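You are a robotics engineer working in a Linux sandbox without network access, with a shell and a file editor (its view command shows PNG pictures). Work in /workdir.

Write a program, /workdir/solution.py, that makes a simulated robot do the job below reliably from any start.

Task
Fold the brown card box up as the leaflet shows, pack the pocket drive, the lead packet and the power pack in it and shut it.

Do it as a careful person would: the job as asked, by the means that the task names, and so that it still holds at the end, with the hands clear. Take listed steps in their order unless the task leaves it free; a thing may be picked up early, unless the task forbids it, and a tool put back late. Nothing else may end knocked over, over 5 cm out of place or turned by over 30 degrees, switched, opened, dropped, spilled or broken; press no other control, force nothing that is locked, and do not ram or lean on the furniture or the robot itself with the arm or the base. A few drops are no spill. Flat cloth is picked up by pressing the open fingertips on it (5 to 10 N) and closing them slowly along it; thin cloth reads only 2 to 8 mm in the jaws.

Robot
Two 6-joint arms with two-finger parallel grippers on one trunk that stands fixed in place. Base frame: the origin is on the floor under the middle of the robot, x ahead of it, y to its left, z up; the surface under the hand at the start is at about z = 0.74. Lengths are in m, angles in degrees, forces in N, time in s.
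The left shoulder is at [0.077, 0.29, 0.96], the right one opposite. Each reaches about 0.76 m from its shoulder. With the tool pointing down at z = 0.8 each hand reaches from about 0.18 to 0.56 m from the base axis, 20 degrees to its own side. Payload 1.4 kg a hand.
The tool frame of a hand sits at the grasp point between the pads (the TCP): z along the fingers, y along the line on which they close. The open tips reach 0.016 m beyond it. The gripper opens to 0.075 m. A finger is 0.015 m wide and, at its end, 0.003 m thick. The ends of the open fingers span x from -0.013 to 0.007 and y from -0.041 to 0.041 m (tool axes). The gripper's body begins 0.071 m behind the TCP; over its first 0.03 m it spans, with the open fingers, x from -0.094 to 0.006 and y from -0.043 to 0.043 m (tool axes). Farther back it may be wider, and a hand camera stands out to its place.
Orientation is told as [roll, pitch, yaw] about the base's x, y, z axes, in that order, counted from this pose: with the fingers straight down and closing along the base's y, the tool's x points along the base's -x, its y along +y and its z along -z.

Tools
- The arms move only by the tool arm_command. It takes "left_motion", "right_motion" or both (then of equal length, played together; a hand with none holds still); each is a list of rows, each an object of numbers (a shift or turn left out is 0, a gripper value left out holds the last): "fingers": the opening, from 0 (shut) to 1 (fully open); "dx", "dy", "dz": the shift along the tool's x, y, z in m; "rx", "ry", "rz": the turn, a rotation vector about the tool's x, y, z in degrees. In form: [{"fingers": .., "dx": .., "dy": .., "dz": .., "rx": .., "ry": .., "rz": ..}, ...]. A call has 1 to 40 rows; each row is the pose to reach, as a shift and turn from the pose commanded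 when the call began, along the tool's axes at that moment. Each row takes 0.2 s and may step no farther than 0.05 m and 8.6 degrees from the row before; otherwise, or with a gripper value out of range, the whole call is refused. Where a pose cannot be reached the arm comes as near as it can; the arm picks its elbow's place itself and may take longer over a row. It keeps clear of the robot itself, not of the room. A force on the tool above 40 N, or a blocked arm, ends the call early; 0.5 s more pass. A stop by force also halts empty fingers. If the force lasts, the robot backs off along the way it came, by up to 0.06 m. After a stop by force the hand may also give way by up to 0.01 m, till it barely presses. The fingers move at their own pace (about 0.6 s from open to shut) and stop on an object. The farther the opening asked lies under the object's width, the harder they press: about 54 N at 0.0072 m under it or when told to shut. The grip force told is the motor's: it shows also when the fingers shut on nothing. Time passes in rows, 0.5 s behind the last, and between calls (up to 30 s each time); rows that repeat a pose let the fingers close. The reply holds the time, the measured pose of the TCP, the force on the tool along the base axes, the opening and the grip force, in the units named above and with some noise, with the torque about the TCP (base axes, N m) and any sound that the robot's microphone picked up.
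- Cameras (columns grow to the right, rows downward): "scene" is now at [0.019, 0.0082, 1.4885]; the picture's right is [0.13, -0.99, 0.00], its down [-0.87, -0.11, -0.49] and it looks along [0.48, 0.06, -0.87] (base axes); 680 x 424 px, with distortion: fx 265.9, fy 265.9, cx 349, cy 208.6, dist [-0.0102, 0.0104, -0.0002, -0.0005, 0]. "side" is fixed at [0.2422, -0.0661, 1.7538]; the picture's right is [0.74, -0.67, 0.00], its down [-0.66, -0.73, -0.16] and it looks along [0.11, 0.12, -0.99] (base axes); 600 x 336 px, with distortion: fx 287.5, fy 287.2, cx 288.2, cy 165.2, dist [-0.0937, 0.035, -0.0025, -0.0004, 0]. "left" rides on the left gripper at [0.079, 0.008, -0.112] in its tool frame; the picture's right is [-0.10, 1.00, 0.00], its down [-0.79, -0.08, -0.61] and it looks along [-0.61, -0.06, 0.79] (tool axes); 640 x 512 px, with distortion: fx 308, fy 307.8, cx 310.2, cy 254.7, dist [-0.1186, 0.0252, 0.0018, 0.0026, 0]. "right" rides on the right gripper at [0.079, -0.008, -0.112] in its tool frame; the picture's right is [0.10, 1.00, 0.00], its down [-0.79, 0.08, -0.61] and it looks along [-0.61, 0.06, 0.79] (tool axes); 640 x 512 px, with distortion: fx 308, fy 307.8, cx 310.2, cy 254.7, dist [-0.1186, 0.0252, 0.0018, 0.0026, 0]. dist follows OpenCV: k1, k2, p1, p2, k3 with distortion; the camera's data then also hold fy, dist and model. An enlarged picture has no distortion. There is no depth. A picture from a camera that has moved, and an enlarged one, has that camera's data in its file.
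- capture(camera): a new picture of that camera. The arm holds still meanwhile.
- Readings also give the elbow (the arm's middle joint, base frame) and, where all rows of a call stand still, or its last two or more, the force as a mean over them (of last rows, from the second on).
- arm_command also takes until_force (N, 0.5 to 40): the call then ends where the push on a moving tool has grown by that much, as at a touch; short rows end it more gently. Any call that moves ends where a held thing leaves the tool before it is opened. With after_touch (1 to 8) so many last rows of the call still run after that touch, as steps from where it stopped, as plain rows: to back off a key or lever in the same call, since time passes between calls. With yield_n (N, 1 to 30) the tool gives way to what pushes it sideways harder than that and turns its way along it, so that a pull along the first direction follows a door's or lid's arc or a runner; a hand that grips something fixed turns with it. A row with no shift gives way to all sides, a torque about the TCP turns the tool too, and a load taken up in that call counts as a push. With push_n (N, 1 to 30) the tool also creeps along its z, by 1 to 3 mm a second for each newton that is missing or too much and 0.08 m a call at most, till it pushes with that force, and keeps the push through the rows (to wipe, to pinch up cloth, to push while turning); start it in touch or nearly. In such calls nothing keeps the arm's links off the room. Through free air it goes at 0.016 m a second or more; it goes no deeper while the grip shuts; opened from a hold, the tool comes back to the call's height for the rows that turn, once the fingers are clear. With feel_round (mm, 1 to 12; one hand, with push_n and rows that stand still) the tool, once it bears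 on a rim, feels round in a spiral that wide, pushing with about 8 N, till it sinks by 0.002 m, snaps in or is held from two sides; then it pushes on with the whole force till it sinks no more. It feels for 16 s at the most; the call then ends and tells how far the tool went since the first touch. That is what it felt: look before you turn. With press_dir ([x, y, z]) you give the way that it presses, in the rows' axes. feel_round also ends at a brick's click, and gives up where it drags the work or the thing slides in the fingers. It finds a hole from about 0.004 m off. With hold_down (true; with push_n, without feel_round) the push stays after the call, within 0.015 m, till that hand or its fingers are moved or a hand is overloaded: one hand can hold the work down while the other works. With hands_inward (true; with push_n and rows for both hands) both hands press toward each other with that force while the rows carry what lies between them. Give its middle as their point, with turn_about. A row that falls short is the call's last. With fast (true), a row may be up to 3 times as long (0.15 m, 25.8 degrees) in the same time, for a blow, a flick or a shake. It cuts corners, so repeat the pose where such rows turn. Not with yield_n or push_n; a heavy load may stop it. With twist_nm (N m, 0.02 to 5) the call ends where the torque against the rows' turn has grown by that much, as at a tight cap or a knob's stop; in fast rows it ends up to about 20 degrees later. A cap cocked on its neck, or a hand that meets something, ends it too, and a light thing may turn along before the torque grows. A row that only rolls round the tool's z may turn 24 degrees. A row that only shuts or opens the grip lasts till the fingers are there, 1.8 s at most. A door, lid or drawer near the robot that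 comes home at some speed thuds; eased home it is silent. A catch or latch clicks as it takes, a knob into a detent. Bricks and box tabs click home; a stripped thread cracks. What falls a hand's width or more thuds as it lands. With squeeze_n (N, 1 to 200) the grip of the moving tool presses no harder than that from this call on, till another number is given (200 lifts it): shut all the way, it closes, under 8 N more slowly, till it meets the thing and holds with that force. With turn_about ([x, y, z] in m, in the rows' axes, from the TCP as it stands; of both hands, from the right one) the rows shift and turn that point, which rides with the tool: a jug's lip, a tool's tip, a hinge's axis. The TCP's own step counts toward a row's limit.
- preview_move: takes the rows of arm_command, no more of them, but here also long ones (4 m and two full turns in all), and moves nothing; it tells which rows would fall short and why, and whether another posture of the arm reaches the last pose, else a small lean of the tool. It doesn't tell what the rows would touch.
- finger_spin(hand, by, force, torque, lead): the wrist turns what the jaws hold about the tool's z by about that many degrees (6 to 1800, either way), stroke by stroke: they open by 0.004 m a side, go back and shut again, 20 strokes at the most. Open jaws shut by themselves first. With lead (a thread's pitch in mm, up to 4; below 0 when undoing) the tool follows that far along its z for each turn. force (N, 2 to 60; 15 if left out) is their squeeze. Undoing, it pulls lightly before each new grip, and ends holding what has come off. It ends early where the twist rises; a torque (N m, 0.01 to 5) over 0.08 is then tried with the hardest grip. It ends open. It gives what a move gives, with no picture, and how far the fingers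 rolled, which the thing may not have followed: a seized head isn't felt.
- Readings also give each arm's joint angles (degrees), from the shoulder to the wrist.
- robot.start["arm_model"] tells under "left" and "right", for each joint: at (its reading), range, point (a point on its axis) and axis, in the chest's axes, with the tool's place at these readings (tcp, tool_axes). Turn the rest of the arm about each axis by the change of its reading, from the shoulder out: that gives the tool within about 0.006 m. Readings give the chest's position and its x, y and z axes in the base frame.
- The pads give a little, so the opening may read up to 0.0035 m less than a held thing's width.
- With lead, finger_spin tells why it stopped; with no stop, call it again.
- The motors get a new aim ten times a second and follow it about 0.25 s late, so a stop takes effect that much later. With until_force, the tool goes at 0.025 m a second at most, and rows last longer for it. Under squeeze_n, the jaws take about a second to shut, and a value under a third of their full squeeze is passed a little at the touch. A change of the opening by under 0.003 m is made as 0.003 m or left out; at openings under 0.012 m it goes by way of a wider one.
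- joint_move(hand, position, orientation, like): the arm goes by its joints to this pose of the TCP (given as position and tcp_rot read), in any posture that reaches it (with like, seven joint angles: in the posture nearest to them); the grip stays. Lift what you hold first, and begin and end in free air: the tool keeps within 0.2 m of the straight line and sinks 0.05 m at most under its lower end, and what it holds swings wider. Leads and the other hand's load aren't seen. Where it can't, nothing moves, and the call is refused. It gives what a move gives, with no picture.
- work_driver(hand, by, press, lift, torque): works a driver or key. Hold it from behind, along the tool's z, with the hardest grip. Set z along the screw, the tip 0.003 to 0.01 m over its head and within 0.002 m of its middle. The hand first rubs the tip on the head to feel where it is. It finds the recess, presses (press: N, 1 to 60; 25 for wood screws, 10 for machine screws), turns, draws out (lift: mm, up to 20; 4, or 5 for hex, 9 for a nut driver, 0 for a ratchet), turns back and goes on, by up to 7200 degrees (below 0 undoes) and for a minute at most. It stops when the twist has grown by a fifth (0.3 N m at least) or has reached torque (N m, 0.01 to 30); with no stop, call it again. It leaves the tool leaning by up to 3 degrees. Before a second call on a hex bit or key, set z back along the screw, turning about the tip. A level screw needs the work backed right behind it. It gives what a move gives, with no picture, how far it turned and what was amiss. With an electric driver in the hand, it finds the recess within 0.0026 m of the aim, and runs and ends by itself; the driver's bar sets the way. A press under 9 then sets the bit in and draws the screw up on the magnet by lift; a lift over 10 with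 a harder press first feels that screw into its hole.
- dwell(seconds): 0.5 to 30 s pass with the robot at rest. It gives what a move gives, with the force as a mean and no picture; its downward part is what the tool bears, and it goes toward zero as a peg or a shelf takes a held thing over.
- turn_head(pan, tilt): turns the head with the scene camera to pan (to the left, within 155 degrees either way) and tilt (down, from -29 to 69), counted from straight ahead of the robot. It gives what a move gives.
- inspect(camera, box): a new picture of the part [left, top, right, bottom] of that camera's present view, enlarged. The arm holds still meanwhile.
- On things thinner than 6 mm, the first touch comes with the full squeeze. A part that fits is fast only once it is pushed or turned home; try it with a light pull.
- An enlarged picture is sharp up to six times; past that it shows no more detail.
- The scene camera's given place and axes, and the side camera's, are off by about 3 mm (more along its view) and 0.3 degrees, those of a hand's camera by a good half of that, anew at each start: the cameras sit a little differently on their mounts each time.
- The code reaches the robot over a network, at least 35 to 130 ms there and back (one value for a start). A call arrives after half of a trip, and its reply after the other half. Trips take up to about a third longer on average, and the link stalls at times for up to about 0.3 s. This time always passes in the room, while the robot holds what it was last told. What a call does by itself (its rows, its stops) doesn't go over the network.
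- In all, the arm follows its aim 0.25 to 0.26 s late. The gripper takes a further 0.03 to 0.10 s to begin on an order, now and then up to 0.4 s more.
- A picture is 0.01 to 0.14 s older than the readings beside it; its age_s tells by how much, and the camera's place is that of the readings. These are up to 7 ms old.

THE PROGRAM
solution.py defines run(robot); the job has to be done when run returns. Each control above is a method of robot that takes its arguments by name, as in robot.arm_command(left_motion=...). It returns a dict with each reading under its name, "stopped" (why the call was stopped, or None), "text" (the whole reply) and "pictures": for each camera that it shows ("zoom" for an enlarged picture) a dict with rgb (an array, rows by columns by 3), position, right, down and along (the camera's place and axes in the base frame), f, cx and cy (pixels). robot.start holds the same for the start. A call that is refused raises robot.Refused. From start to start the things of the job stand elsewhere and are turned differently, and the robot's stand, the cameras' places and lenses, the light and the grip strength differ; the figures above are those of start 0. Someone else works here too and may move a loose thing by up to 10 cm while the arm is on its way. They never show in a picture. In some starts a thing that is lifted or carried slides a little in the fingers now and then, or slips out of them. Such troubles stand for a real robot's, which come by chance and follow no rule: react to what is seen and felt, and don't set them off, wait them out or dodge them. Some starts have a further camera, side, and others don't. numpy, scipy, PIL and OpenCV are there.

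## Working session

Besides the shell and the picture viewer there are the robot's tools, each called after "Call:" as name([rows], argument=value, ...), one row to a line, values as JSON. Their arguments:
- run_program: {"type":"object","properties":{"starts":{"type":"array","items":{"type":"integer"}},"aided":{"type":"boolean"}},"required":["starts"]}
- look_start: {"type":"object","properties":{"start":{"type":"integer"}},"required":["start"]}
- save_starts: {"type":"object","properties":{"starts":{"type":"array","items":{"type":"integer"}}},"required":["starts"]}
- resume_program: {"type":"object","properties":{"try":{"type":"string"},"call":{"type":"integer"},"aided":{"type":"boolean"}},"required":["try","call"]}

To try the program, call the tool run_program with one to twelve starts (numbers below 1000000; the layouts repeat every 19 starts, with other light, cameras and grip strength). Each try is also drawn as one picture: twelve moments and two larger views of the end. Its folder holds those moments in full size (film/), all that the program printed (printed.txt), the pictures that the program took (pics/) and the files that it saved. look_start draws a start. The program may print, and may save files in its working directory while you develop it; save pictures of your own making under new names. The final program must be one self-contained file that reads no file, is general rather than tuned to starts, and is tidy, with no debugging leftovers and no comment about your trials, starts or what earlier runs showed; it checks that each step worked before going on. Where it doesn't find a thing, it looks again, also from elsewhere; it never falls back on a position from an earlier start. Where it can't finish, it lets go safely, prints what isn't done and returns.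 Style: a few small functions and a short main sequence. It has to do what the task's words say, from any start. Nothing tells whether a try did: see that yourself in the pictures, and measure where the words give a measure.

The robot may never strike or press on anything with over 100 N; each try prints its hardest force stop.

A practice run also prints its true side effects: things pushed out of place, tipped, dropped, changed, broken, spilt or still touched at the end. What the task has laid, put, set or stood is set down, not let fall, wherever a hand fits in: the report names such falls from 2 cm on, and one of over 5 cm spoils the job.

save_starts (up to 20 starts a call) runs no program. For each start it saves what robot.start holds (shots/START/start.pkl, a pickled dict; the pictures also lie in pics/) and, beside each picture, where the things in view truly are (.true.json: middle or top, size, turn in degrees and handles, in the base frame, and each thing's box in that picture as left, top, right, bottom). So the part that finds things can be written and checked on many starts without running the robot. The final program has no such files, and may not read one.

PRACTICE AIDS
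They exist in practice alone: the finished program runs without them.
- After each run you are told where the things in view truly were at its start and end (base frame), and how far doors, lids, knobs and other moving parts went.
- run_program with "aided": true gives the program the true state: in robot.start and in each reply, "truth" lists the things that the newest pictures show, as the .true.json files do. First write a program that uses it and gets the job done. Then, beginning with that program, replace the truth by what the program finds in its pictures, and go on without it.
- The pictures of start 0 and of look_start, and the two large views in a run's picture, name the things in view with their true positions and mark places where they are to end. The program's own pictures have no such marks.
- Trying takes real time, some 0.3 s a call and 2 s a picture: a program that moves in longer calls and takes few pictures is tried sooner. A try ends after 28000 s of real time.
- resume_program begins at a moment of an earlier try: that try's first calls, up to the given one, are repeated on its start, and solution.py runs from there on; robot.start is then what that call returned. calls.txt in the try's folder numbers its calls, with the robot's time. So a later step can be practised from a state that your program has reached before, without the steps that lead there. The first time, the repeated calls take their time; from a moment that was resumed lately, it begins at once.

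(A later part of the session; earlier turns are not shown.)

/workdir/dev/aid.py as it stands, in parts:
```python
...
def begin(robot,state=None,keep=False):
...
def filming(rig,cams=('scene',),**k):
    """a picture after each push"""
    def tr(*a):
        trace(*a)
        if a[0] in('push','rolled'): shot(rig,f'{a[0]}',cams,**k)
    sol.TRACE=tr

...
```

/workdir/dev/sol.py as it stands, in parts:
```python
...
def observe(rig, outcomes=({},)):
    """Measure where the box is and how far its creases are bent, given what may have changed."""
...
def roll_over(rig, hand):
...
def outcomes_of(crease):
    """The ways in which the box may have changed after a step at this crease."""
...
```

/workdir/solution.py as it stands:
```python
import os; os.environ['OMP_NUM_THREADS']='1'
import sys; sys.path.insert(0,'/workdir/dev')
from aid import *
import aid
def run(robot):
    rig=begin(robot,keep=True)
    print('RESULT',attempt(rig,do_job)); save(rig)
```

```bash
cd /workdir && cat dev/src/60_main.py; cat dev/aid.py
```

```text
# ---------------------------------------------------------------- the single folds

HANDLE = 'left back ear'


def ear_edges(ear):
    x, s = np.sign(PANELS[ear][3][0])
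    tip = np.abs(PANELS[ear][3][:, 0]).max()
    return [((x * tip, s * 0.111), (x, 0)), ((x * tip, s * 0.117), (x, 0)), ((x * (tip - 0.008), s * 0.132), (x * 0.46, s * 0.89))]


def pry_ear(rig, ear, angle):
    pry(rig, 'left', ear, [(0.111, 0.1328)], (0.46, 0.89), angle)


def fold_ear(rig, ear, angle):
    hand = ear.split()[0]
    side = f'{hand} side'
    states = bending(rig.box, ear, angle, 20)
    states[2:] = [{**state, side: min(state[side], 80)} for state in states[2:]]
    fold(rig, hand, ear, ear_edges(ear), states, 2 if rig.box[side] < 15 else 1.5)


def crease_side(rig, side, angle):
    tip_floor(rig, 'left', HANDLE, [ear_spot(HANDLE)], (side, [(x, -0.113) for x in (0, -0.025, 0.025)]), angle, 1.8)


def fold_side(rig, side, angle):
    edges = [((x, -0.1394), (0, -1)) for x in (0, -0.03, 0.03)]
    fold(rig, 'right', side, edges, bending(rig.box, side, angle, 20), 5.5)


def crease_front(rig, wall, angle):
    tip_floor(rig, 'left', HANDLE, [ear_spot(HANDLE)], (wall, [(-0.087, -y) for y in (0, 0.025, 0.05)]), angle, 2.5)


def crease_top(rig, _, angle):
    states = [rig.box] + [{**rig.box, **dict(zip(FRONT, (0, top, 12)))} for top in np.linspace(25, angle, 4)]
    fold(rig, 'right', 'inner wall', [((-0.1675, -y), (-1, 0)) for y in (0.06, 0.045)], states, 5,
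         held=('front wall', [(-0.087, y) for y in (0, 0.025, 0.04)]), touch=FRONT, sprung=True)


def roll_front(rig, *_):
    roll_over(rig, 'right')


def crease_back(rig, wall, angle):
    tip_floor(rig, 'right', 'right side', [(x, -0.127) for x in (-0.035, -0.015)],
              (wall, [(0.093, y) for y in (0, 0.02, -0.02, 0.04)]), angle, 4, ('right front ear',))


def fold_on_lid(rig, panel, angle):
    s = np.sign(PANELS[panel][1][1])
    edges = ([((0.2894, y), (1, 0)) for y in (0, 0.05, -0.05)] if panel == 'flap'
             else [((x, 0.1266 * s), (0, s)) for x in (0.19, 0.22)])
    states = [rig.box] + bending({**rig.box, 'back wall': 0, 'lid': 0, panel: max(rig.box[panel], 55)}, panel, angle, 20)
    spots = [(0.17, 0), (0.15, 0.04), (0.15, -0.04)] if panel == 'flap' else [(0.185, 0), (0.185, -0.04 * s), (0.15, 0), (0.22, 0)]
    fold(rig, 'right' if s < 0 else 'left', panel, edges, states, 9, held=('lid', spots), sprung=True)


def raise_back(rig, wall, angle):
    states = through(rig.box, (wall, 'lid'), *[(a, a / 9) for a in np.linspace(30, angle, 5)])
    fold(rig, 'left', 'lid', [((0.2537, y), (1, 0)) for y in (0, 0.04, -0.04)], states, 2, 2, touch=('flap',))


def shut_lid(rig, *_):
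    shut(rig, 'left')


# ---------------------------------------------------------------- room on the mat

def latched(box):
    return box['front wall'] > 80 and box['wall top'] + box['inner wall'] > 165


def work_place(rig, wish):
    """The pose for the box nearest to a wish (x, y, yaw) that keeps it on the mat and off the leaflet."""
    near, far, right, left = rig.mat
    x, y, yaw = wish
    corners = card_corners({**rig.box, 'floor': flat_pose(0, 0, yaw)})
    x = min(max(x, near + (0.06 if latched(rig.box) else 0.12)), far - corners[..., 0].max() - 0.02)
    return flat_pose(x, y + (0.4 if latched(rig.box) else 0.9) * (right + left) / 2, yaw)


def gap(block, blocks):
    """The least distance on the table between a thing's outline and some blocks."""
    frame, half = block
    points = carry(frame, list(itertools.product(*(np.linspace(-h, h, 5) for h in half[:2]), [0])))
    return min(block_distance(points, other).min() for other in blocks)


def spots_aside(rig, name):
    """Free spots at the mat's edge for a thing that is in the way: near on the left, far on the right."""
    near, far, right, left = rig.mat
    (frame, half), work = rig.things[name], work_place(rig, FOR_FRONT)[0, 3]
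    others = [block for other, block in rig.things.items() if other != name]
    on_left = frame[1, 3] > (right + left) / 2
    behind = any((other[1, 3] > (right + left) / 2) == on_left and other[0, 3] < frame[0, 3] for other, _ in others)
    x = (max(work - 0.09, near + 0.04, 0.28) if on_left else min(work + 0.065, far - 0.195)) + 0.12 * behind
    shifts = 0, 0.01, -0.01, 0.02, -0.02, -0.04, (frame[0, 3] - x) / 2
    spots = [flat_pose(x + shift, left - 0.003 if on_left else right + 0.003, 0) for shift in shifts]
    corners = carry(inv(spots[0]), block_corners([(frame, half)])[0])
    if (np.abs(corners[:, :2]) < half[:2] + (0.043, 0.02)).all() and not any(gap((frame, half), [other]) < 0.012 for other in others):
        return []
    return [spot for spot in spots if gap((spot, half), others + list(panel_blocks(rig.box).values())) > 0.012]


def make_room(rig):
    """Set the things at the mat's edges, out of the card's way."""
    for name in sorted(THINGS, key=lambda name: -rig.things[name][0][0, 3]) * 3:
        spots = spots_aside(rig, name)
        if spots and not attempt(rig, move_thing, name, spots, 0.015):
            find_things(rig, *THINGS)


def fits(rig, place):
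    """Whether the box can slide to this place and stay on the mat, clear of the things and the leaflet."""
    near, far, right, left = rig.mat
    loose = [block for name, block in rig.things.items() if name not in rig.packed]
    for way, margin in [(place, 0.025)] + [(way, 0.005) for way in way_to(rig.place, place)[1:-1]]:
        blocks = panel_blocks({**rig.box, 'floor': way}).values()
        corners = block_corners(blocks).reshape(-1, 3)
        if (corners[:, 0].max() > far - margin / 2 or corners[:, 1].min() < right - 0.02 or corners[:, 1].max() > left + 0.02
                or any(gap((shifted(frame, -Z * half[2]), half), blocks) < margin for frame, half in loose)):
            return False
    return place[0, 3] > near + (0.055 if latched(rig.box) else 0.1)


def places_near(rig, wish):
    """Yield free places for the box and their distance from the wish in strides: its own if near, then the nearest."""
    stride, ideal = np.array([0.025, 0.03, 13]), work_place(rig, wish)
    ideal, now = (np.r_[place[:2, 3], yaw_of(place)] for place in (ideal, rig.place))
    if np.linalg.norm((now - ideal) / stride) < 2.1:
        yield rig.place, np.linalg.norm((now - ideal) / stride)
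    for steps in sorted(itertools.product(range(-3, 4), range(-4, 5), range(-4, 5)), key=np.linalg.norm):
        place = flat_pose(*(ideal + stride * steps))
        if fits(rig, place):
            yield place, np.linalg.norm(steps)


def handles(box):
    """The hands, panels and spots by which the box can be slid."""
    if latched(box):
        return [(hand, f'{side} side', [(x, 0.127 * SIGN[side]) for x in (0.03, 0, -0.03)]) for hand in HANDS for side in HANDS]
    return [(hand, HANDLE, [ear_spot(HANDLE)]) for hand in HANDS]


def bring_box(rig, wish, action, *arguments):
    """Slide the box to a place near the wish at which the hands can do an action."""
    least, slide = np.inf, None
    for rank, (place, distance) in enumerate(itertools.islice(places_near(rig, wish), 70)):
        if least < 50 + 4 * rank:
            break
        effort = Rehearsal(rig, place).effort_of(action, *arguments) + 4 * distance
        if place is rig.place:
            least = effort - 15
        elif effort < least:
            drag, handle = min((Rehearsal(rig, rig.place).effort_of(slide_box, *handle, place), handle) for handle in handles(rig.box))
            if effort + 0.2 * drag < least:
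                least, slide = effort + 0.2 * drag, (*handle, place)
    if slide:
        TRACE('bring', rank, slide[3][:2, 3] * 1e3, yaw_of(slide[3]))
        slide_box(rig, *slide)
        observe(rig)


# ---------------------------------------------------------------- the job

# Where the box's floor best lies for each part of the job: x, y and yaw.
FOR_SIDES, FOR_FRONT = (0.385, 0, 4), (0.385, -0.02, 53)
FOR_WINGS, FOR_FLAP, FOR_LID = (0.28, -0.06, 20), (0.3, -0.09, 53), (0.385, -0.03, 48)

# Each step's crease, the angle that it has to keep, the box's place, the action and how far that bends it.
TRAY_STEPS = [(HANDLE, 9, None, pry_ear, 65), (HANDLE, 75, None, fold_ear, 160),
              ('right side', 12, FOR_SIDES, crease_side, 52), ('right side', 75, FOR_SIDES, fold_side, 148),
              ('right back ear', 72, FOR_SIDES, fold_ear, 145), ('right front ear', 66, FOR_SIDES, fold_ear, 128),
              ('left side', 40, FOR_SIDES, raise_side, 92), ('left front ear', 84, FOR_SIDES, fold_ear, 155),
              ('front wall', 10, FOR_FRONT, crease_front, 48), ('wall top', 20, FOR_FRONT, crease_top, 70),
              ('inner wall', 85, FOR_FRONT, roll_front, 90)]
LID_STEPS = [('back wall', 10, FOR_WINGS, crease_back, 52),
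             ('left wing', 83, FOR_WINGS, fold_on_lid, 152), ('right wing', 83, FOR_WINGS, fold_on_lid, 152),
             ('flap', 55, FOR_FLAP, fold_on_lid, 124), ('back wall', 28, FOR_LID, raise_back, 90)]
SHUT_STEPS = [('lid', 85, FOR_LID, shut_lid, 90)]

# Where each thing lies in the box.
SLOTS = {'lead packet': (0.008, 0.056), 'pocket drive': (0.008, -0.05), 'power pack': (0.005, 0.006)}


def attempt(rig, action, *arguments):
    """Do an action; if it goes wrong, take the hands clear and say so."""
    try:
        action(rig, *arguments)
        return True
    except Setback as trouble:
        print('Setback:', trouble)
        back_off(rig)
        return False


def outcomes_of(crease):
    """The ways in which the box may have changed after a step at this crease."""
    if crease == 'inner wall':
        shut_in = dict.fromkeys([f'{hand} {part}' for hand in HANDS for part in ('side', 'front ear')], 90)
        return [{}, {**shut_in, **dict(zip(FRONT, (89, 84, 95)))},
                *(dict(zip(FRONT, angles)) for angles in itertools.product((25, 37, 49), (36, 48), (10, 25, 40, 55)))]
    if crease == 'lid':
        return [{}, {'back wall': 89, 'lid': 91, 'flap': 88},
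                *({'back wall': wall, 'lid': lid} for wall in (40, 50, 60, 88) for lid in range(0, 81, 8))]
    return [{crease: angle} for angle in range(0, 112, 3)]


def take_step(rig, wish, action, *arguments):
    if wish:
        bring_box(rig, wish, action, *arguments)
    action(rig, *arguments)


def work_through(rig, steps):
    """Take each step until its crease keeps its angle, and go back to any that comes undone."""
    tries, passed = [0] * len(steps), 0
    while True:
        open_steps = [k for k, (crease, least, *_) in enumerate(steps) if rig.box[crease] < least * (0.6 if k < passed else 1)]
        if not open_steps:
            return
        k = open_steps[0]
        crease, _, wish, action, angle = steps[k]
        if tries[k] == 4:
            raise Setback(f'the {crease} does not stay folded')
        TRACE('step', rig, crease, action.__name__, tries[k])
        attempt(rig, take_step, wish, action, crease, angle + 5 * tries[k])
        observe(rig, outcomes_of(crease))
        tries[k], passed = tries[k] + 1, max(passed, k)


def lay_in(rig, name):
    move_thing(rig, name, [rig.place @ flat_pose(*SLOTS[name], 0, CARD)], 0.056)


def inside(rig, name):
    corners = carry(inv(rig.place), block_corners([rig.things[name]])[0])
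    return corners[:, 0].min() > -0.054 and (np.abs(corners[:, :2]) < (0.072, 0.089)).all()


def pack(rig, name):
    """Lay a thing in the box and see that it is there."""
    for _ in range(5):
        find_things(rig, name)
        if inside(rig, name):
            return rig.packed.add(name)
        TRACE('step', rig, name, 'pack', _)
        attempt(rig, take_step, FOR_LID, lay_in, name)
        observe(rig)
    raise Setback(f'the {name} is not in the box')


def prepare(rig):
    for hand in HANDS:
        rig.jump(hand, rig.arms[hand].joints_for(rest_pose(hand)))
    find_blank(rig)
    find_mat(rig)
    find_things(rig, *THINGS)
    for hand in HANDS:
        calibrate(rig, hand)
    rig.play()


def do_job(rig):
    prepare(rig)
    make_room(rig)
    work_through(rig, TRAY_STEPS)
    work_through(rig, LID_STEPS)
    for name in SLOTS:
        pack(rig, name)
    work_through(rig, SHUT_STEPS)


def run(robot):
    rig = Rig(robot)
    print('The box is packed and shut.' if attempt(rig, do_job) else 'The job is not done.')
"""practice only: truth and printing"""
import pickle, sys, time
import sol
from sol import *
np.set_printoptions(precision=1,suppress=True,linewidth=200)
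ITEMS={'pocket drive':(0.098,0.054,0.017),'lead packet':(0.1,0.042,0.022),'power pack':(0.06,0.042,0.026)}
SH=lambda n:''.join(w[0] for w in n.split()) if ' ' in n else n
def truth(r):
    B=None;ang={};things={};z=None
    for t in r.get('truth') or []:
        n=t['name'].replace('brown card box ','').replace('lid wing','wing').replace('lid flap','flap')
        if n=='brown card box': B=flat_pose(*t['centre'][:2],t['yaw']+90); z=(t['centre'][2],t['tilt'])
        elif 'now' in t: ang[n]=t['now']
        elif n in ITEMS: things[n]=(pose(turn(Z,t['yaw']),t['centre']),np.array(ITEMS[n])/2)
    return B,ang,things,z
def fmt(x):
    if isinstance(x,(float,np.floating)): return f'{x:.2f}' if abs(x)<2 else f'{x:.1f}'
    return str(x)
VERBOSE=False
def describe(rig,tool):
    L=inv(rig.place)@tool; f=lambda v:','.join(str(int(round(x))) for x in v)
    return f'up {f(-L[:2,2]*100)} cam {f(L[:2,0]*100)} tip {f(carry(L,TIP)*1e3)}'
def trace(*a):
    if a[0]=='observe':
        rig=a[1]; B,ang,_,z=truth(rig.reading); t=f'{rig.n} SEEN {a[2]:.2f} '+angles_text(rig.box)+f' at {rig.place[:2,3]*1e3} {yaw_of(rig.place):.1f}'
        bad={k:v for k,v in ang.items() if abs(v-rig.box[k])>3}
        if bad: t+=' TRUE '+' '.join(f'{SH(k)}={v:.0f}' for k,v in bad.items())
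        print(t); save(rig)
    elif a[0]=='plan' and isinstance(a[1],Rehearsal): pass
    elif a[0]=='step': print(f'{getattr(a[1],"n",0)} STEP',*a[2:],f't={a[1].reading.get("t",0):.0f}'); hasattr(a[1],'n') and save(a[1])
    elif a[0]=='thing':
        _,_,th,_=truth(a[1].reading); t=f'  thing {a[2]} {a[3]} {a[4]:.2f} {a[5][:2,3]*1e3} {yaw_of(a[5]):.0f}'
        print(t)
    elif a[0]=='plan': print(f'  plan {a[2][0]} {SH(a[3])} {a[4]:.0f}',describe(a[1],a[5][2]),'|',a[6] is not None and describe(a[1],a[6]))
    elif a[0]=='push':
        if VERBOSE: print('   push',*map(fmt,a[1:]))
    else: print(*map(fmt,a))
def angles_text(ang): return ' '.join(f'{SH(k)}={v:.0f}' for k,v in sorted(ang.items()) if k!='floor' and abs(v)>2.5)
def say(rig,tag,r=None):
    B,ang,_,z=truth(r or rig.reading); t=f'{rig.n} {tag}: TRUE '+angles_text(ang)
    if B is not None and rig.box:
        D=inv(rig.place)@B; t+=f' box {D[:2,3]*1e3} {yaw_of(D):.0f}'+(f' {z}' if z[1] or z[0]>0.7425 else '')
    print(t)
def save(rig):
    pickle.dump({k:v for k,v in rig.__dict__.items() if k not in('robot','reading') and not callable(v)},open(f'state_{rig.n}.pkl','wb'))
def begin(robot,state=None,keep=False):
    if state:
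        rig=Rig.__new__(Rig); rig.packed=set(); rig.effort=0; rig.__dict__.update(pickle.load(open(state,'rb'))); rig.robot=robot; rig.queue={h:[] for h in HANDS}; rig.reading=robot.start if 'left_position' in robot.start else robot.dwell(seconds=0.5); rig.n+='left_position' not in robot.start
    else:
        rig=Rig(robot); rig.n=0
    def note(r):
        Rig.note(rig,r); rig.n+=1
        for l in r['text'].split('\n'):
            if any(w in l for w in('sound','click','thud','heard')): print('   ',rig.n,l[:200])
        return r
    rig.note=note; sol.TRACE=trace
    if True:
        plain=sol.take_view
        def kept(rig,camera,points):
            v=plain(rig,camera,points); rig.n+=1
            if not keep: return v
            balls=np.concatenate([rig.arms[h].balls(rig.tool(h),rig.opening[h])[1] for h in HANDS])
            lens=dict(v.lens); lens['rgb']=cv2.imencode('.png',lens['rgb'])[1]
            pickle.dump(dict(name=camera,lens=lens,camera=v.camera,balls=balls,box=rig.box and dict(rig.box),things=dict(rig.things),truth=rig.reading.get('truth')),open(f'view_{rig.n:04d}.pkl','wb'))
            return v
        sol.take_view=kept
    return rig
def load_view(path):
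    d=pickle.load(open(path,'rb')); d['lens']['rgb']=cv2.imdecode(d['lens']['rgb'],1)
    return View(d['lens'],d['camera'],d['balls']),d
def overlay(view,box,blocks=(),scale=1):
    im=view.lens['rgb'][:,:,::-1].copy(); im[np.isnan(view.colour[...,0]),0]=160
    im=cv2.resize(im,None,fx=scale,fy=scale,interpolation=cv2.INTER_CUBIC)
    shown,_,px,nn=visible_edges(view,panel_frames(box),blocks)
    good=np.nan_to_num(edge_strength(view,px,nn,2)).max(1)>0.35
    for p,g in zip(px[shown],good[shown]): cv2.circle(im,tuple(((p+.5)*scale).astype(int).tolist()),1,(0,255,255) if g else (0,0,255),-1)
    for c in block_corners(blocks): cv2.polylines(im,[cv2.convexHull((view.pixels(c)*scale).astype(np.int32))],True,(255,0,255),1)
    return im
def shot(rig,tag,cams=('scene',),centre=(-0.06,0,0.03),half=0.12):
    """zoomed pictures of the box, saved as shot_N_tag_cam.png"""
    P=square(rig.place@pose(place=centre),half,0.02)
    for cam in cams:
        if cam=='side' and 'side' not in rig.lenses: continue
        frame=rig.head if cam=='scene' else given_camera(rig.lenses['side']) if cam=='side' else rig.arms[cam].camera(rig.joints(cam))
        lens=rig.lenses[cam]; px=project(lens,frame,P); size=np.array(lens['rgb'].shape[1::-1])
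        h=size*min((np.ptp(px,axis=0)/size).max()*0.5,0.5); m=np.clip((px.min(0)+px.max(0))/2,h,size-h)
        r=rig.robot.inspect(camera=cam,box=np.r_[m-h,m+h].astype(int).tolist()); rig.n+=1
        cv2.imwrite(f'shot_{rig.n:03d}_{tag}_{cam}.png',r['pictures']['zoom']['rgb'][:,:,::-1])
    say(rig,tag,r)
def filming(rig,cams=('scene',),**k):
    """a picture after each push"""
    def tr(*a):
        trace(*a)
        if a[0] in('push','rolled'): shot(rig,f'{a[0]}',cams,**k)
    sol.TRACE=tr

def peaks(rig,**k):
    """a picture at the end of each dwell"""
    plain=rig.wait
    def wait(s): plain(s); shot(rig,'peak',('scene',),**k)
    rig.wait=wait
mid=lambda x,y,yaw: flat_pose(x,y,yaw)@pose(place=(-0.107,0,0))
```

```bash
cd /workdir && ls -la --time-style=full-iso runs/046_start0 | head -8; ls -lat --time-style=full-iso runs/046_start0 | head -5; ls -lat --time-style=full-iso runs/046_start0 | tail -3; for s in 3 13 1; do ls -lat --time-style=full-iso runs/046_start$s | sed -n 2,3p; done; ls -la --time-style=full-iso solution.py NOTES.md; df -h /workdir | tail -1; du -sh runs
```

```text
total 142156
drwxr-xr-x  4 agent agent    4096 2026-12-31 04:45:54.826626123 +0000 .
drwxr-xr-x 51 agent agent    4096 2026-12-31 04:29:02.582577732 +0000 ..
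-rw-r--r--  1 agent agent    6313 1970-01-01 00:00:00.000000000 +0000 calls.txt
drwxr-xr-x  2 agent agent    4096 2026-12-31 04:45:54.798626122 +0000 film
-rw-r--r--  1 agent agent 1434934 1970-01-01 00:00:00.000000000 +0000 film.png
drwxr-xr-x  2 agent agent   12288 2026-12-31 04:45:30.984348398 +0000 pics
-rw-r--r--  1 agent agent    6743 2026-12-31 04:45:32.450864443 +0000 printed.txt
total 142156
drwxr-xr-x  4 agent agent    4096 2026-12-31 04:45:54.826626123 +0000 .
drwxr-xr-x  2 agent agent    4096 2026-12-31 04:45:54.798626122 +0000 film
-rw-r--r--  1 agent agent 3444766 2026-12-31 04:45:32.452416875 +0000 state_291.pkl
-rw-r--r--  1 agent agent    6743 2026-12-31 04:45:32.450864443 +0000 printed.txt
drwxr-xr-x 51 agent agent    4096 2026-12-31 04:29:02.582577732 +0000 ..
-rw-r--r--  1 agent agent    6313 1970-01-01 00:00:00.000000000 +0000 calls.txt
-rw-r--r--  1 agent agent 1434934 1970-01-01 00:00:00.000000000 +0000 film.png
drwxr-xr-x  4 agent agent    4096 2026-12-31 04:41:56.914614750 +0000 .
drwxr-xr-x  2 agent agent    4096 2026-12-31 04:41:56.886614748 +0000 film
drwxr-xr-x  4 agent agent    4096 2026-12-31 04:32:45.202588374 +0000 .
drwxr-xr-x  2 agent agent    4096 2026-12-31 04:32:45.190588374 +0000 film
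drwxr-xr-x  4 agent agent    4096 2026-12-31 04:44:34.642622290 +0000 .
drwxr-xr-x  2 agent agent    4096 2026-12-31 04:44:34.614622289 +0000 film
-rw-r--r-- 1 agent agent 7659 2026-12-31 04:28:46.786576977 +0000 NOTES.md
-rw-r--r-- 1 agent agent  218 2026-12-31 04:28:46.786576977 +0000 solution.py
/dev/vda        252G  3.3G   78G   5% /
1.8G	runs
```

```bash
cd /workdir && cat runs/046_start0/printed.txt | cut -c1-220
```

```text
mat [ 180.   690.8 -248.   250. ]
  thing pocket drive scene 0.25 [ 366.4 -210. ] 148
  thing lead packet scene 0.46 [ 512.4 -217. ] 62
  thing power pack scene 0.16 [313.4 227. ] 130
misfits [0.9 1.4 1.  0.9 0.8 1.1 0.9]
misfits [0.7 0.7 0.8 1.  1.  1.5 1.1]
  plan r lp 18 up -25,-7 cam -93,-27 tip 270,-201,6 | False
  thing lead packet right 0.62 [ 512.4 -221. ] 62
grip lead packet 42.0 41.3
  plan r pd 3 up 0,0 cam -96,-27 tip 152,-234,6 | False
  thing pocket drive right 0.25 [ 365.4 -210. ] 148
grip pocket drive 54.0 53.8
  plan l pp 5 up 0,0 cam -96,-27 tip -132,196,6 | False
  thing power pack left 0.14 [314.4 229. ] 134
grip power pack 42.0 41.9
56 STEP left back ear pry_ear 0 t=109
  plan l lbe 9 up -12,34 cam -89,38 tip 109,118,6 | up 0,0 cam -72,70 tip 0,0,2
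62 SEEN 0.97 lbe=15 at [367.   21.1] -15.9
62 STEP left back ear fold_ear 0 t=128
  plan l lbe 32 up -14,48 cam -69,58 tip 116,133,3 | up 0,0 cam -72,70 tip 0,0,2
71 SEEN 0.98 iw=-3 lbe=91 at [367.3  20.9] -15.9
71 STEP right side crease_side 0 t=153
  plan l lbe 45 up -30,42 cam -20,-91 tip 73,110,58 | up 5,-17 cam -72,68 tip 0,-113,3
81 SEEN 0.87 lbe=91 rs=24 at [381.4  13.6] -13.2 TRUE lbe=94
81 STEP right side fold_side 0 t=188
  plan r rs 42 up 0,0 cam -68,73 tip 0,-142,8 | up 9,37 cam -99,13 tip 0,0,3
90 SEEN 0.93 iw=-3 lbe=92 rbe=-7 rfe=-7 rs=84 at [380.7  12.8] -13.1
90 STEP right back ear fold_ear 0 t=214
  plan r rbe 25 up 0,0 cam -97,-23 tip 113,-113,20 | up -24,29 cam -61,-79 tip 0,0,3
99 SEEN 0.91 lbe=91 rbe=81 rfe=-8 rs=77 at [381.3  13.3] -13.1 TRUE rbe=84
99 STEP right front ear fold_ear 0 t=242
  plan r rfe 43 up 24,-29 cam 35,-86 tip -114,-120,27 | up 25,40 cam -97,16 tip 0,0,4
108 SEEN 0.92 lbe=92 rbe=83 rfe=82 rs=83 at [381.   13.4] -13.1
108 STEP left side raise_side 0 t=278
  plan l lbe 42 up 0,31 cam 0,95 tip 71,114,28 | up -63,-15 cam 35,-93 tip 0,0,4
118 SEEN 0.89 lbe=88 ls=43 rbe=82 rfe=81 rs=84 at [379.6   7.7] -15.3
118 STEP left front ear fold_ear 0 t=310
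  plan l lfe 21 up 0,0 cam -57,-82 tip -117,129,15 | up 5,-17 cam -96,-26 tip 0,0,2
127 SEEN 0.88 lbe=88 lfe=90 ls=37 rbe=82 rfe=80 rs=84 at [380.1   7.7] -15.2
127 STEP front wall crease_front 0 t=336
bring 1 [385.  -19.1] 53.0
  plan l lbe 2 up 2,6 cam -26,96 tip 49,108,32 | False
132 SEEN 0.92 lbe=87 lfe=92 ls=37 rbe=84 rfe=79 rs=82 at [381.3 -18.6] 52.5
  plan l lbe 42 up -12,39 cam 1,92 tip 65,94,57 | up -60,-26 cam -79,30 tip -87,0,5
141 SEEN 0.83 fw=22 lbe=88 lfe=90 ls=37 rbe=85 rfe=78 rs=80 rw=3 at [385.9 -19.4] 53.2
141 STEP wall top crease_top 0 t=378
  plan r iw 39 up -59,-3 cam 31,91 tip -149,-60,4 | up 14,10 cam -60,80 tip -87,0,2
150 SEEN 0.90 fw=17 iw=4 lbe=88 lfe=90 ls=36 rbe=85 rfe=78 rs=81 rw=3 wt=24 at [386.9 -16.1] 54.3 TRUE iw=0 wt=33
150 STEP inner wall roll_front 0 t=406
  plan r fw 0 up -22,0 cam 0,100 tip -144,0,44 | False
  plan l lbe 25 up 0,49 cam 0,87 tip 71,86,33 | False
stop stopped in row 2 (right hand): the held thing left the tool; the commanded pose is now the measured one [[-1.5, 0.8, 2.6], [-0.4, -0.9, 0.8]]
rolled 8.3 0
rolled 9.0 0
    166 heard: click, click
170 SEEN 0.87 fw=88 iw=98 lbe=89 lfe=90 ls=90 rbe=84 rfe=90 rs=90 rw=3 wt=78 at [388.7 -16.4] 54.8
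170 STEP back wall crease_back 0 t=453
bring 1 [280.  -59.6] 20.0
  plan l ls 0 up 0,-1 cam -99,15 tip 19,107,21 | False
175 SEEN 0.86 fw=88 iw=101 lbe=91 lfe=90 ls=91 rbe=85 rfe=91 rs=88 wt=79 at [289.3 -65.5] 21.6
  plan r rs 39 up -14,-3 cam -99,1 tip -9,-97,34 | up 28,25 cam -90,-27 tip 93,0,4
185 SEEN 0.84 bw=15 fw=88 iw=102 lbe=91 lfe=90 ls=91 rbe=85 rfe=96 rs=88 wt=78 at [294.4 -64.2] 21.7 TRUE rfe=90 iw=98
185 STEP left wing fold_on_lid 0 t=497
  plan l lw 81 up -33,77 cam -92,-14 tip 220,108,4 | up -16,6 cam -46,88 tip 185,0,3
194 SEEN 0.85 bw=13 fw=88 iw=103 lbe=92 lfe=90 ls=91 lw=87 rbe=85 rfe=97 rs=89 rw=3 wt=78 at [294.3 -67. ] 21.1 TRUE rfe=90 iw=98 lw=84
194 STEP right wing fold_on_lid 0 t=529
bring 9 [255.  -59.6] 20.0
  plan r rs 1 up 0,-2 cam -100,1 tip 11,-87,21 | False
199 SEEN 0.79 bw=12 fw=88 iw=106 lbe=92 lfe=90 ls=90 lw=88 rbe=85 rfe=96 rs=89 rw=3 wt=78 at [257.  -61.9] 20.1 TRUE rfe=90 lw=84 wt=81 iw=98
  plan r rw 82 up -26,-72 cam -96,12 tip 220,-110,4 | up 0,0 cam -94,-34 tip 185,0,2
208 SEEN 0.74 bw=8 fw=88 iw=106 lbe=91 lfe=90 ls=91 lw=87 rbe=85 rfe=95 rs=89 rw=29 wt=76 at [253.5 -54.2] 21.8 TRUE rfe=90 wt=81 iw=98
208 STEP right wing fold_on_lid 1 t=573
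  plan r rw 69 up -28,-71 cam -95,15 tip 220,-107,4 | up 0,0 cam -95,-31 tip 185,0,2
218 SEEN 0.80 bw=7 fw=88 iw=108 lbe=92 lfe=90 ls=90 lw=86 rbe=85 rfe=96 rs=89 rw=95 wt=75 at [254.3 -54.4] 22.1 TRUE rfe=90 wt=81 iw=98
218 STEP flap fold_on_lid 0 t=602
bring 7 [300.  -89.6] 53.0
  plan r rs 0 up 0,-1 cam -98,-18 tip 56,-107,21 | False
223 SEEN 0.80 bw=7 fw=87 iw=105 lbe=90 lfe=90 ls=88 lw=87 rbe=85 rfe=95 rs=89 rw=92 wt=74 at [299. -89.] 52.9 TRUE rfe=90 wt=81 iw=98
  plan l flap 76 up 70,34 cam -34,93 tip 275,50,4 | up 0,0 cam 39,92 tip 170,0,2
232 SEEN 0.80 bw=8 flap=72 fw=87 iw=105 lbe=90 lfe=90 ls=88 lw=87 rbe=85 rfe=95 rs=89 rw=92 wt=74 at [298.1 -92.4] 53.2 TRUE wt=81 rfe=90 iw=98 lw=84
232 STEP back wall raise_back 0 t=646
bring 1 [385.  -29.6] 48.0
  plan r ls 4 up 0,3 cam -100,2 tip 57,89,21 | False
237 SEEN 0.83 bw=8 flap=69 fw=89 iw=103 lbe=89 lfe=90 ls=90 lw=87 rbe=84 rfe=98 rs=89 rw=93 wt=72 at [384. -28.] 48.6 TRUE lw=84 wt=81 rfe=90 iw=98
  plan l lid 26 up 26,45 cam -93,-11 tip 255,40,15 | up -65,26 cam -73,4 tip 0,0,5
246 SEEN 0.80 bw=38 flap=70 fw=88 iw=101 lbe=90 lfe=89 ls=90 lw=87 rbe=84 rfe=97 rs=89 rw=92 wt=73 at [386.1 -27.1] 48.5 TRUE wt=81 rfe=90
  thing lead packet scene 0.27 [ 569.4 -241. ] 0
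247 STEP lead packet pack 0 t=697
  plan r lp 17 up -26,0 cam -97,0 tip 9,56,9 | False
  thing lead packet right 0.45 [ 568.4 -243. ] 0
grip lead packet 42.0 41.4
257 SEEN 0.81 bw=39 flap=71 fw=88 iw=101 lbe=91 lfe=89 ls=90 lw=87 rbe=85 rfe=97 rs=89 rw=92 wt=75 at [385.9 -27. ] 48.5 TRUE lw=84 wt=81 rfe=90
  thing lead packet scene 0.56 [351.4  17. ] 48
  thing pocket drive scene 0.25 [ 450.4 -243. ] 178
259 STEP pocket drive pack 0 t=719
  plan r pd 13 up -17,0 cam -98,0 tip 8,-50,9 | False
  thing pocket drive right 0.26 [ 450.4 -245. ] 180
grip pocket drive 54.0 53.8
269 SEEN 0.81 bw=40 flap=70 fw=88 iw=97 lbe=93 lfe=89 ls=91 lw=88 rbe=84 rfe=97 rs=89 rw=92 wt=72 at [385.6 -26.3] 48.5 TRUE lw=84 wt=81 rfe=90
  thing pocket drive scene 0.22 [431.4 -53. ] -132
  thing power pack scene 0.09 [374.4  46. ] 136
271 STEP lid shut_lid 0 t=737
  plan l lid 43 up 30,50 cam -17,87 tip 96,0,161 | up -26,-65 cam -71,63 tip -73,-86,49
291 SEEN 0.69 bw=85 flap=87 fw=87 iw=97 lbe=93 lfe=89 ls=93 lw=88 lid=96 rbe=82 rfe=97 rs=88 rw=94 wt=70 at [385.5 -27.8] 48.6 TRUE wt=81 rfe=90 lbe=89
RESULT True
```

```bash
cd /workdir && for s in 3 13 1; do echo == $s; cat runs/046_start$s/printed.txt | cut -c1-200 | grep -v '^  thing\|^grip' | tail -42; done
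```

```text
== 3
119 SEEN 0.94 lbe=88 ls=4 rbe=85 rfe=75 rs=82 at [418.2 -80.5] 16.1
119 STEP left side raise_side 0 t=303
  plan l lbe 46 up 0,67 cam 0,74 tip 71,107,31 | up -41,-23 cam 55,-84 tip 0,0,3
129 SEEN 0.88 lbe=90 ls=49 rbe=85 rfe=75 rs=83 at [422.1 -78.8] 16.0
129 STEP left front ear fold_ear 0 t=334
  plan l lfe 26 up -7,37 cam 45,84 tip -117,127,18 | up -5,-17 cam -100,-6 tip 0,0,3
138 SEEN 0.90 lbe=90 lfe=88 ls=44 rbe=85 rfe=75 rs=83 at [421.5 -79. ] 16.0
138 STEP front wall crease_front 0 t=359
bring 1 [ 419.4 -140. ] 53.0
  plan l lbe 8 up -2,10 cam -21,97 tip 43,86,32 | False
143 SEEN 0.90 lbe=91 lfe=87 ls=43 rbe=86 rfe=74 rs=82 at [ 420.  -135.4] 53.0
  plan l lbe 39 up -14,60 cam 12,80 tip 63,88,58 | up -40,-30 cam -90,-5 tip -87,0,4
152 SEEN 0.88 fw=23 lbe=91 lfe=88 ls=42 rbe=86 rfe=73 rs=79 rw=3 at [ 421.5 -133.1] 53.4
152 STEP wall top crease_top 0 t=398
  plan r iw 44 up -67,10 cam 8,99 tip -148,-60,3 | up 7,47 cam -61,72 tip -87,0,4
161 SEEN 0.89 fw=19 lbe=93 lfe=87 ls=42 rbe=87 rfe=73 rs=78 wt=20 at [ 420.5 -129.7] 55.3 TRUE wt=28 fw=16
161 STEP wall top crease_top 1 t=427
  plan r iw 42 up -47,8 cam 10,99 tip -148,-60,2 | up 8,47 cam -58,74 tip -87,0,4
170 SEEN 0.88 bw=3 fw=13 iw=5 lbe=93 lfe=88 ls=43 lid=-3 rbe=87 rfe=72 rs=78 rw=3 wt=28 at [ 421.  -128.4] 56.2 TRUE iw=1 wt=40
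170 STEP inner wall roll_front 0 t=458
  plan r fw 0 up -22,0 cam 0,100 tip -144,0,44 | False
  plan l lbe 22 up 0,52 cam 0,85 tip 71,81,32 | False
rolled 8.6 0
rolled 9.0 0
189 SEEN 0.84 fw=45 iw=52 lbe=91 lfe=91 ls=58 rbe=87 rfe=77 rs=84 rw=3 wt=46 at [ 422.8 -128.4] 56.6 TRUE iw=56 fw=48 rfe=82
189 STEP inner wall roll_front 1 t=504
  plan r fw 0 up -22,0 cam 0,100 tip -144,0,44 | False
  plan l lbe 19 up 0,42 cam 0,91 tip 71,71,27 | False
Setback: something blocks the right hand
200 SEEN 0.84 fw=31 iw=55 lbe=92 lfe=86 ls=54 rbe=87 rfe=76 rs=83 rw=3 wt=54 at [ 424.8 -125.4] 55.8 TRUE fw=35
200 STEP inner wall roll_front 2 t=528
  plan r fw 0 up -22,0 cam 0,100 tip -144,0,44 | False
  plan l lbe 20 up 0,51 cam 0,86 tip 71,74,30 | False
Setback: something blocks the right hand
211 SEEN 0.84 fw=27 iw=59 lbe=91 lfe=86 ls=53 rbe=87 rfe=73 rs=83 rw=3 wt=55 at [ 425.8 -126.4] 55.8 TRUE fw=30
211 STEP inner wall roll_front 3 t=553
  plan r fw 0 up -22,0 cam 0,100 tip -144,0,44 | False
  plan l lbe 20 up 0,51 cam 0,86 tip 71,74,30 | False
Setback: something blocks the right hand
222 SEEN 0.85 fw=24 iw=60 lbe=91 lfe=88 ls=53 rbe=87 rfe=72 rs=83 rw=3 wt=55 at [ 425.9 -127.4] 55.8 TRUE fw=27
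Setback: the inner wall does not stay folded
RESULT False
== 13
mat [ 236.7  744.7 -151.5  346.5]
misfits [0.5 1.5 1.3 0.8 0.9 1.1 0.3]
misfits [1.1 0.8 1.1 1.6 0.7 0.8 1.7]
  plan r lp 38 up -63,10 cam -76,12 tip 120,-251,8 | False
  plan l pp 40 up -42,7 cam -90,14 tip 74,255,7 | False
  plan r pd 8 up 0,0 cam -99,16 tip -4,-231,5 | False
  plan l pp 0 up 0,0 cam -99,16 tip -80,279,5 | False
63 STEP left back ear pry_ear 0 t=124
  plan l lbe 8 up 4,27 cam -90,44 tip 107,119,5 | up -17,3 cam 65,-75 tip 0,0,3
69 SEEN 0.85 lbe=3 ls=3 rs=3 at [416.1  79. ] 8.9 TRUE lbe=-0
69 STEP left back ear pry_ear 1 t=141
  plan l lbe 8 up 4,27 cam -90,44 tip 107,119,7 | up -17,3 cam -35,93 tip 0,0,3
75 SEEN 0.85 iw=-3 at [416.5  79.6] 8.9
75 STEP left back ear pry_ear 2 t=162
  plan l lbe 8 up 4,27 cam -90,44 tip 107,119,7 | up -17,3 cam -65,75 tip 0,0,3
81 SEEN 0.85 iw=-4 lbe=3 rs=3 at [416.6  79.8] 8.9 TRUE iw=-0
81 STEP left back ear pry_ear 3 t=182
  plan l lbe 8 up 4,27 cam -90,44 tip 107,119,6 | up -17,3 cam -65,75 tip 0,0,3
87 SEEN 0.80 flap=-3 fw=3 iw=-5 lbe=5 ls=3 rs=3 wt=-3 at [416.8  79.5] 8.9 TRUE iw=-0
Setback: the left back ear does not stay folded
RESULT False
== 1
185 SEEN 0.69 fw=87 iw=98 lbe=94 lfe=90 ls=90 rbe=88 rfe=95 rs=88 rw=3 wt=83 at [286.8 -60.2] 20.9 TRUE rfe=90 wt=78
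  plan r rs 38 up -14,-3 cam -99,1 tip -9,-97,34 | up 28,26 cam -89,-28 tip 93,0,4
195 SEEN 0.69 bw=17 fw=87 iw=98 lbe=92 lfe=90 ls=91 rbe=88 rfe=95 rs=88 rw=3 wt=86 at [286.2 -59.7] 20.9 TRUE rfe=90 wt=78 rbe=85
195 STEP left wing fold_on_lid 0 t=516
  plan l lw 76 up -21,74 cam -97,-8 tip 220,107,4 | up -16,6 cam -15,98 tip 185,0,3
204 SEEN 0.73 bw=16 fw=87 iw=98 lbe=93 lfe=90 ls=91 lw=93 rbe=89 rfe=94 rs=88 rw=3 wt=87 at [286.3 -61.2] 21.3 TRUE rfe=90 wt=78 lw=89 rbe=85
204 STEP right wing fold_on_lid 0 t=546
bring 10 [280.  -29.5] 20.0
  plan l ls 1 up 0,-2 cam -100,1 tip 33,112,21 | False
209 SEEN 0.71 bw=17 fw=88 iw=100 lbe=92 lfe=90 ls=93 lw=96 rbe=88 rfe=95 rs=87 rw=3 wt=84 at [281.1 -34.7] 19.7 TRUE lw=89 rfe=90 wt=78
  plan r rw 83 up -40,-67 cam -90,40 tip 190,-111,4 | up 0,0 cam -76,-65 tip 185,0,2
218 SEEN 0.70 bw=15 fw=87 iw=100 lbe=93 lfe=90 ls=92 lw=95 rbe=88 rfe=94 rs=88 rw=89 wt=84 at [280.3 -32.8] 19.3 TRUE lw=89 rfe=90 wt=78 rbe=85
218 STEP flap fold_on_lid 0 t=593
bring 2 [300.  -89.5] 53.0
  plan r rs 1 up 1,-4 cam -98,-20 tip 47,-110,21 | False
223 SEEN 0.71 bw=16 fw=87 iw=101 lbe=93 lfe=90 ls=91 lw=93 rbe=86 rfe=96 rs=88 rw=90 wt=87 at [298.6 -88.8] 52.6 TRUE rfe=90 wt=78 lw=89
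  plan l flap 56 up 40,30 cam -91,27 tip 270,50,3 | up -11,14 cam -29,94 tip 170,0,3
232 SEEN 0.69 bw=17 flap=70 fw=86 iw=102 lbe=94 lfe=93 ls=91 lw=93 lid=-3 rbe=86 rfe=95 rs=88 rw=90 wt=91 at [299.2 -94.4] 54.1 TRUE wt=78 rfe=90 lw=89 fw=90
232 STEP back wall raise_back 0 t=633
bring 1 [381.7 -29.5] 48.0
  plan r ls 1 up 0,-2 cam -100,3 tip 57,88,21 | False
237 SEEN 0.76 bw=17 flap=66 fw=88 iw=101 lbe=94 lfe=93 ls=92 lw=93 rbe=87 rfe=96 rs=88 rw=90 wt=90 at [378.4 -32.6] 47.7 TRUE lw=89 wt=78 rfe=90 lbe=91
  plan l lid 39 up 14,75 cam -95,-7 tip 252,40,36 | up -66,25 cam -73,3 tip 0,0,5
246 SEEN 0.69 bw=41 flap=69 fw=87 iw=102 lbe=96 lfe=93 ls=92 lw=94 rbe=88 rfe=96 rs=88 rw=90 wt=89 at [379.1 -31.7] 47.7 TRUE lw=89 wt=78 rfe=90
247 STEP lead packet pack 0 t=678
  plan r lp 25 up -42,0 cam -91,0 tip 10,56,9 | False
Setback: the lead packet is not in the fingers
254 SEEN 0.70 bw=40 flap=69 fw=87 iw=103 lbe=95 lfe=94 ls=92 lw=93 rbe=88 rfe=97 rs=88 rw=90 wt=88 at [379.5 -32.4] 47.7 TRUE lw=89 wt=78 rfe=90
255 STEP lead packet pack 1 t=693
Setback: no hand has a clear way to the lead packet
259 SEEN 0.70 bw=40 flap=69 fw=87 iw=104 lbe=96 lfe=94 ls=92 lw=93 rbe=88 rfe=97 rs=88 rw=90 wt=86 at [379.4 -32.5] 47.7 TRUE lw=89 wt=78 rfe=90 iw=101
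260 STEP lead packet pack 2 t=697
Setback: no hand has a clear way to the lead packet
264 SEEN 0.70 bw=40 flap=69 fw=88 iw=105 lbe=96 lfe=97 ls=92 lw=93 rbe=88 rfe=97 rs=88 rw=90 wt=85 at [379.4 -32.4] 47.7 TRUE lw=89 wt=78 rfe=90 iw=101
265 STEP lead packet pack 3 t=700
Setback: no hand has a clear way to the lead packet
269 SEEN 0.70 bw=40 flap=69 fw=88 iw=107 lbe=95 lfe=97 ls=92 lw=93 rbe=88 rfe=97 rs=88 rw=90 wt=85 at [379.4 -32.5] 47.7 TRUE lw=89 wt=78 rfe=90 iw=101
270 STEP lead packet pack 4 t=704
Setback: no hand has a clear way to the lead packet
274 SEEN 0.71 bw=40 flap=69 fw=88 iw=108 lbe=96 lfe=97 ls=92 lw=93 rbe=88 rfe=97 rs=88 rw=90 wt=83 at [379.4 -32.5] 47.7 TRUE lw=89 wt=78 rfe=90 iw=101
Setback: the lead packet is not in the box
RESULT False
```

View /workdir/runs/046_start0/film.png

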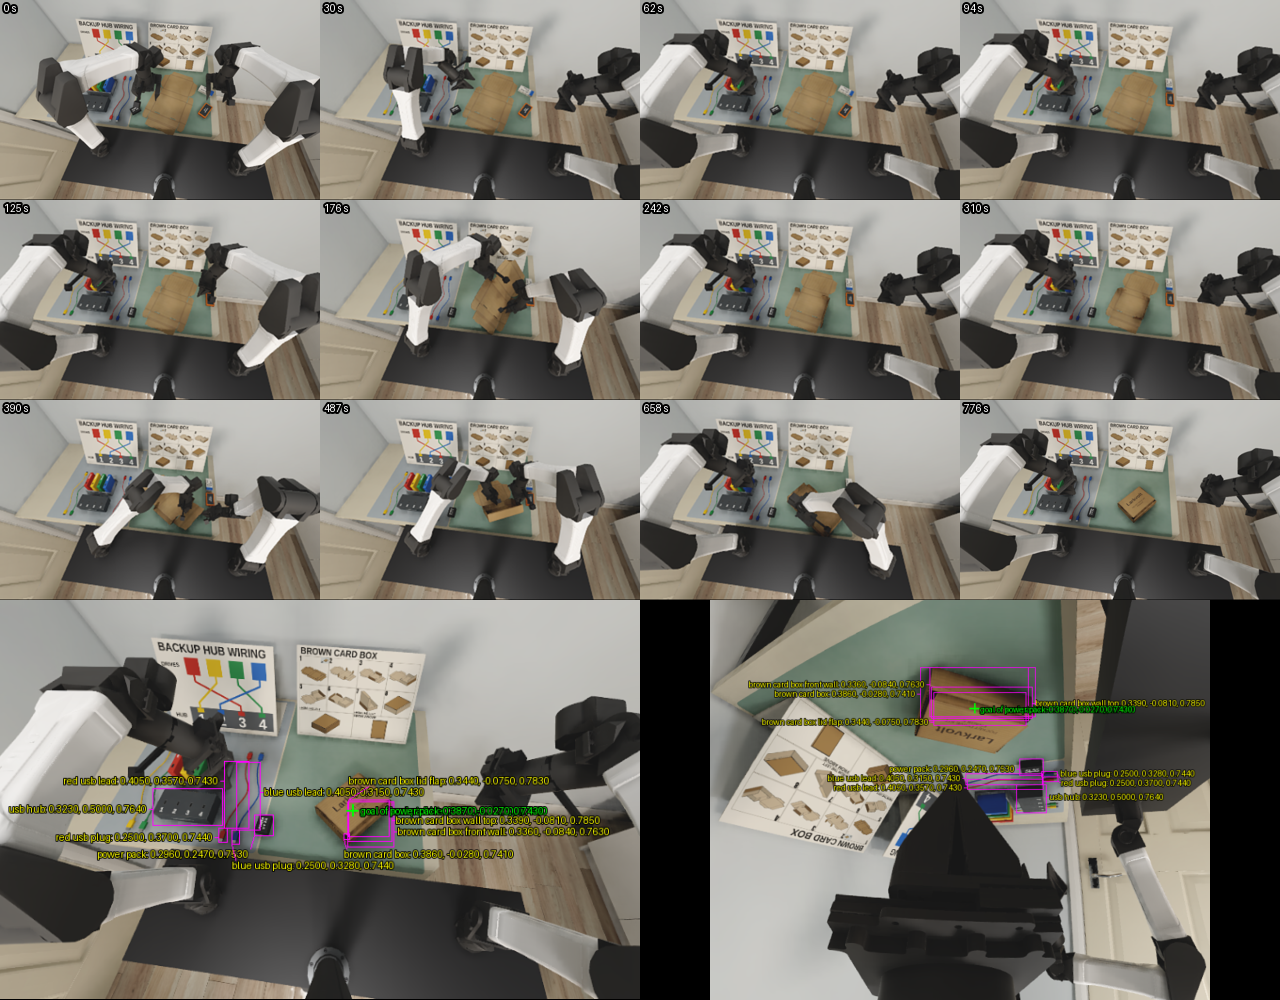

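```bash
cd /workdir
cat > solution.py <<'E'
import os; os.environ['OMP_NUM_THREADS']='1'
import sys; sys.path.insert(0,'/workdir/dev')
from aid import *
import aid
def run(robot):
    rig=begin(robot,'/workdir/runs/046_start3/state_170.pkl',keep=True)
    aid.VERBOSE=True
    filming(rig,('scene','left'),centre=(-0.07,0,0.02),half=0.11)
    roll_over(rig,'right')
    observe(rig,outcomes_of('inner wall'))
E
sed -n 168,192p runs/046_start3/calls.txt
```

```text
168 457.8 s inspect
169 457.8 s inspect
170 457.9 s inspect
171 464.9 s arm_command
172 468.1 s arm_command
173 473.2 s arm_command
174 475.0 s arm_command
175 476.1 s arm_command
176 477.1 s arm_command
177 478.7 s arm_command
178 479.6 s arm_command
179 481.1 s arm_command
180 482.0 s arm_command
181 483.0 s arm_command
182 483.8 s arm_command
183 486.6 s arm_command
184 491.3 s arm_command
185 501.7 s arm_command
186 504.1 s arm_command
187 504.1 s inspect
188 504.2 s inspect
189 504.2 s inspect
190 510.6 s arm_command
191 513.0 s arm_command
192 518.1 s arm_command
```

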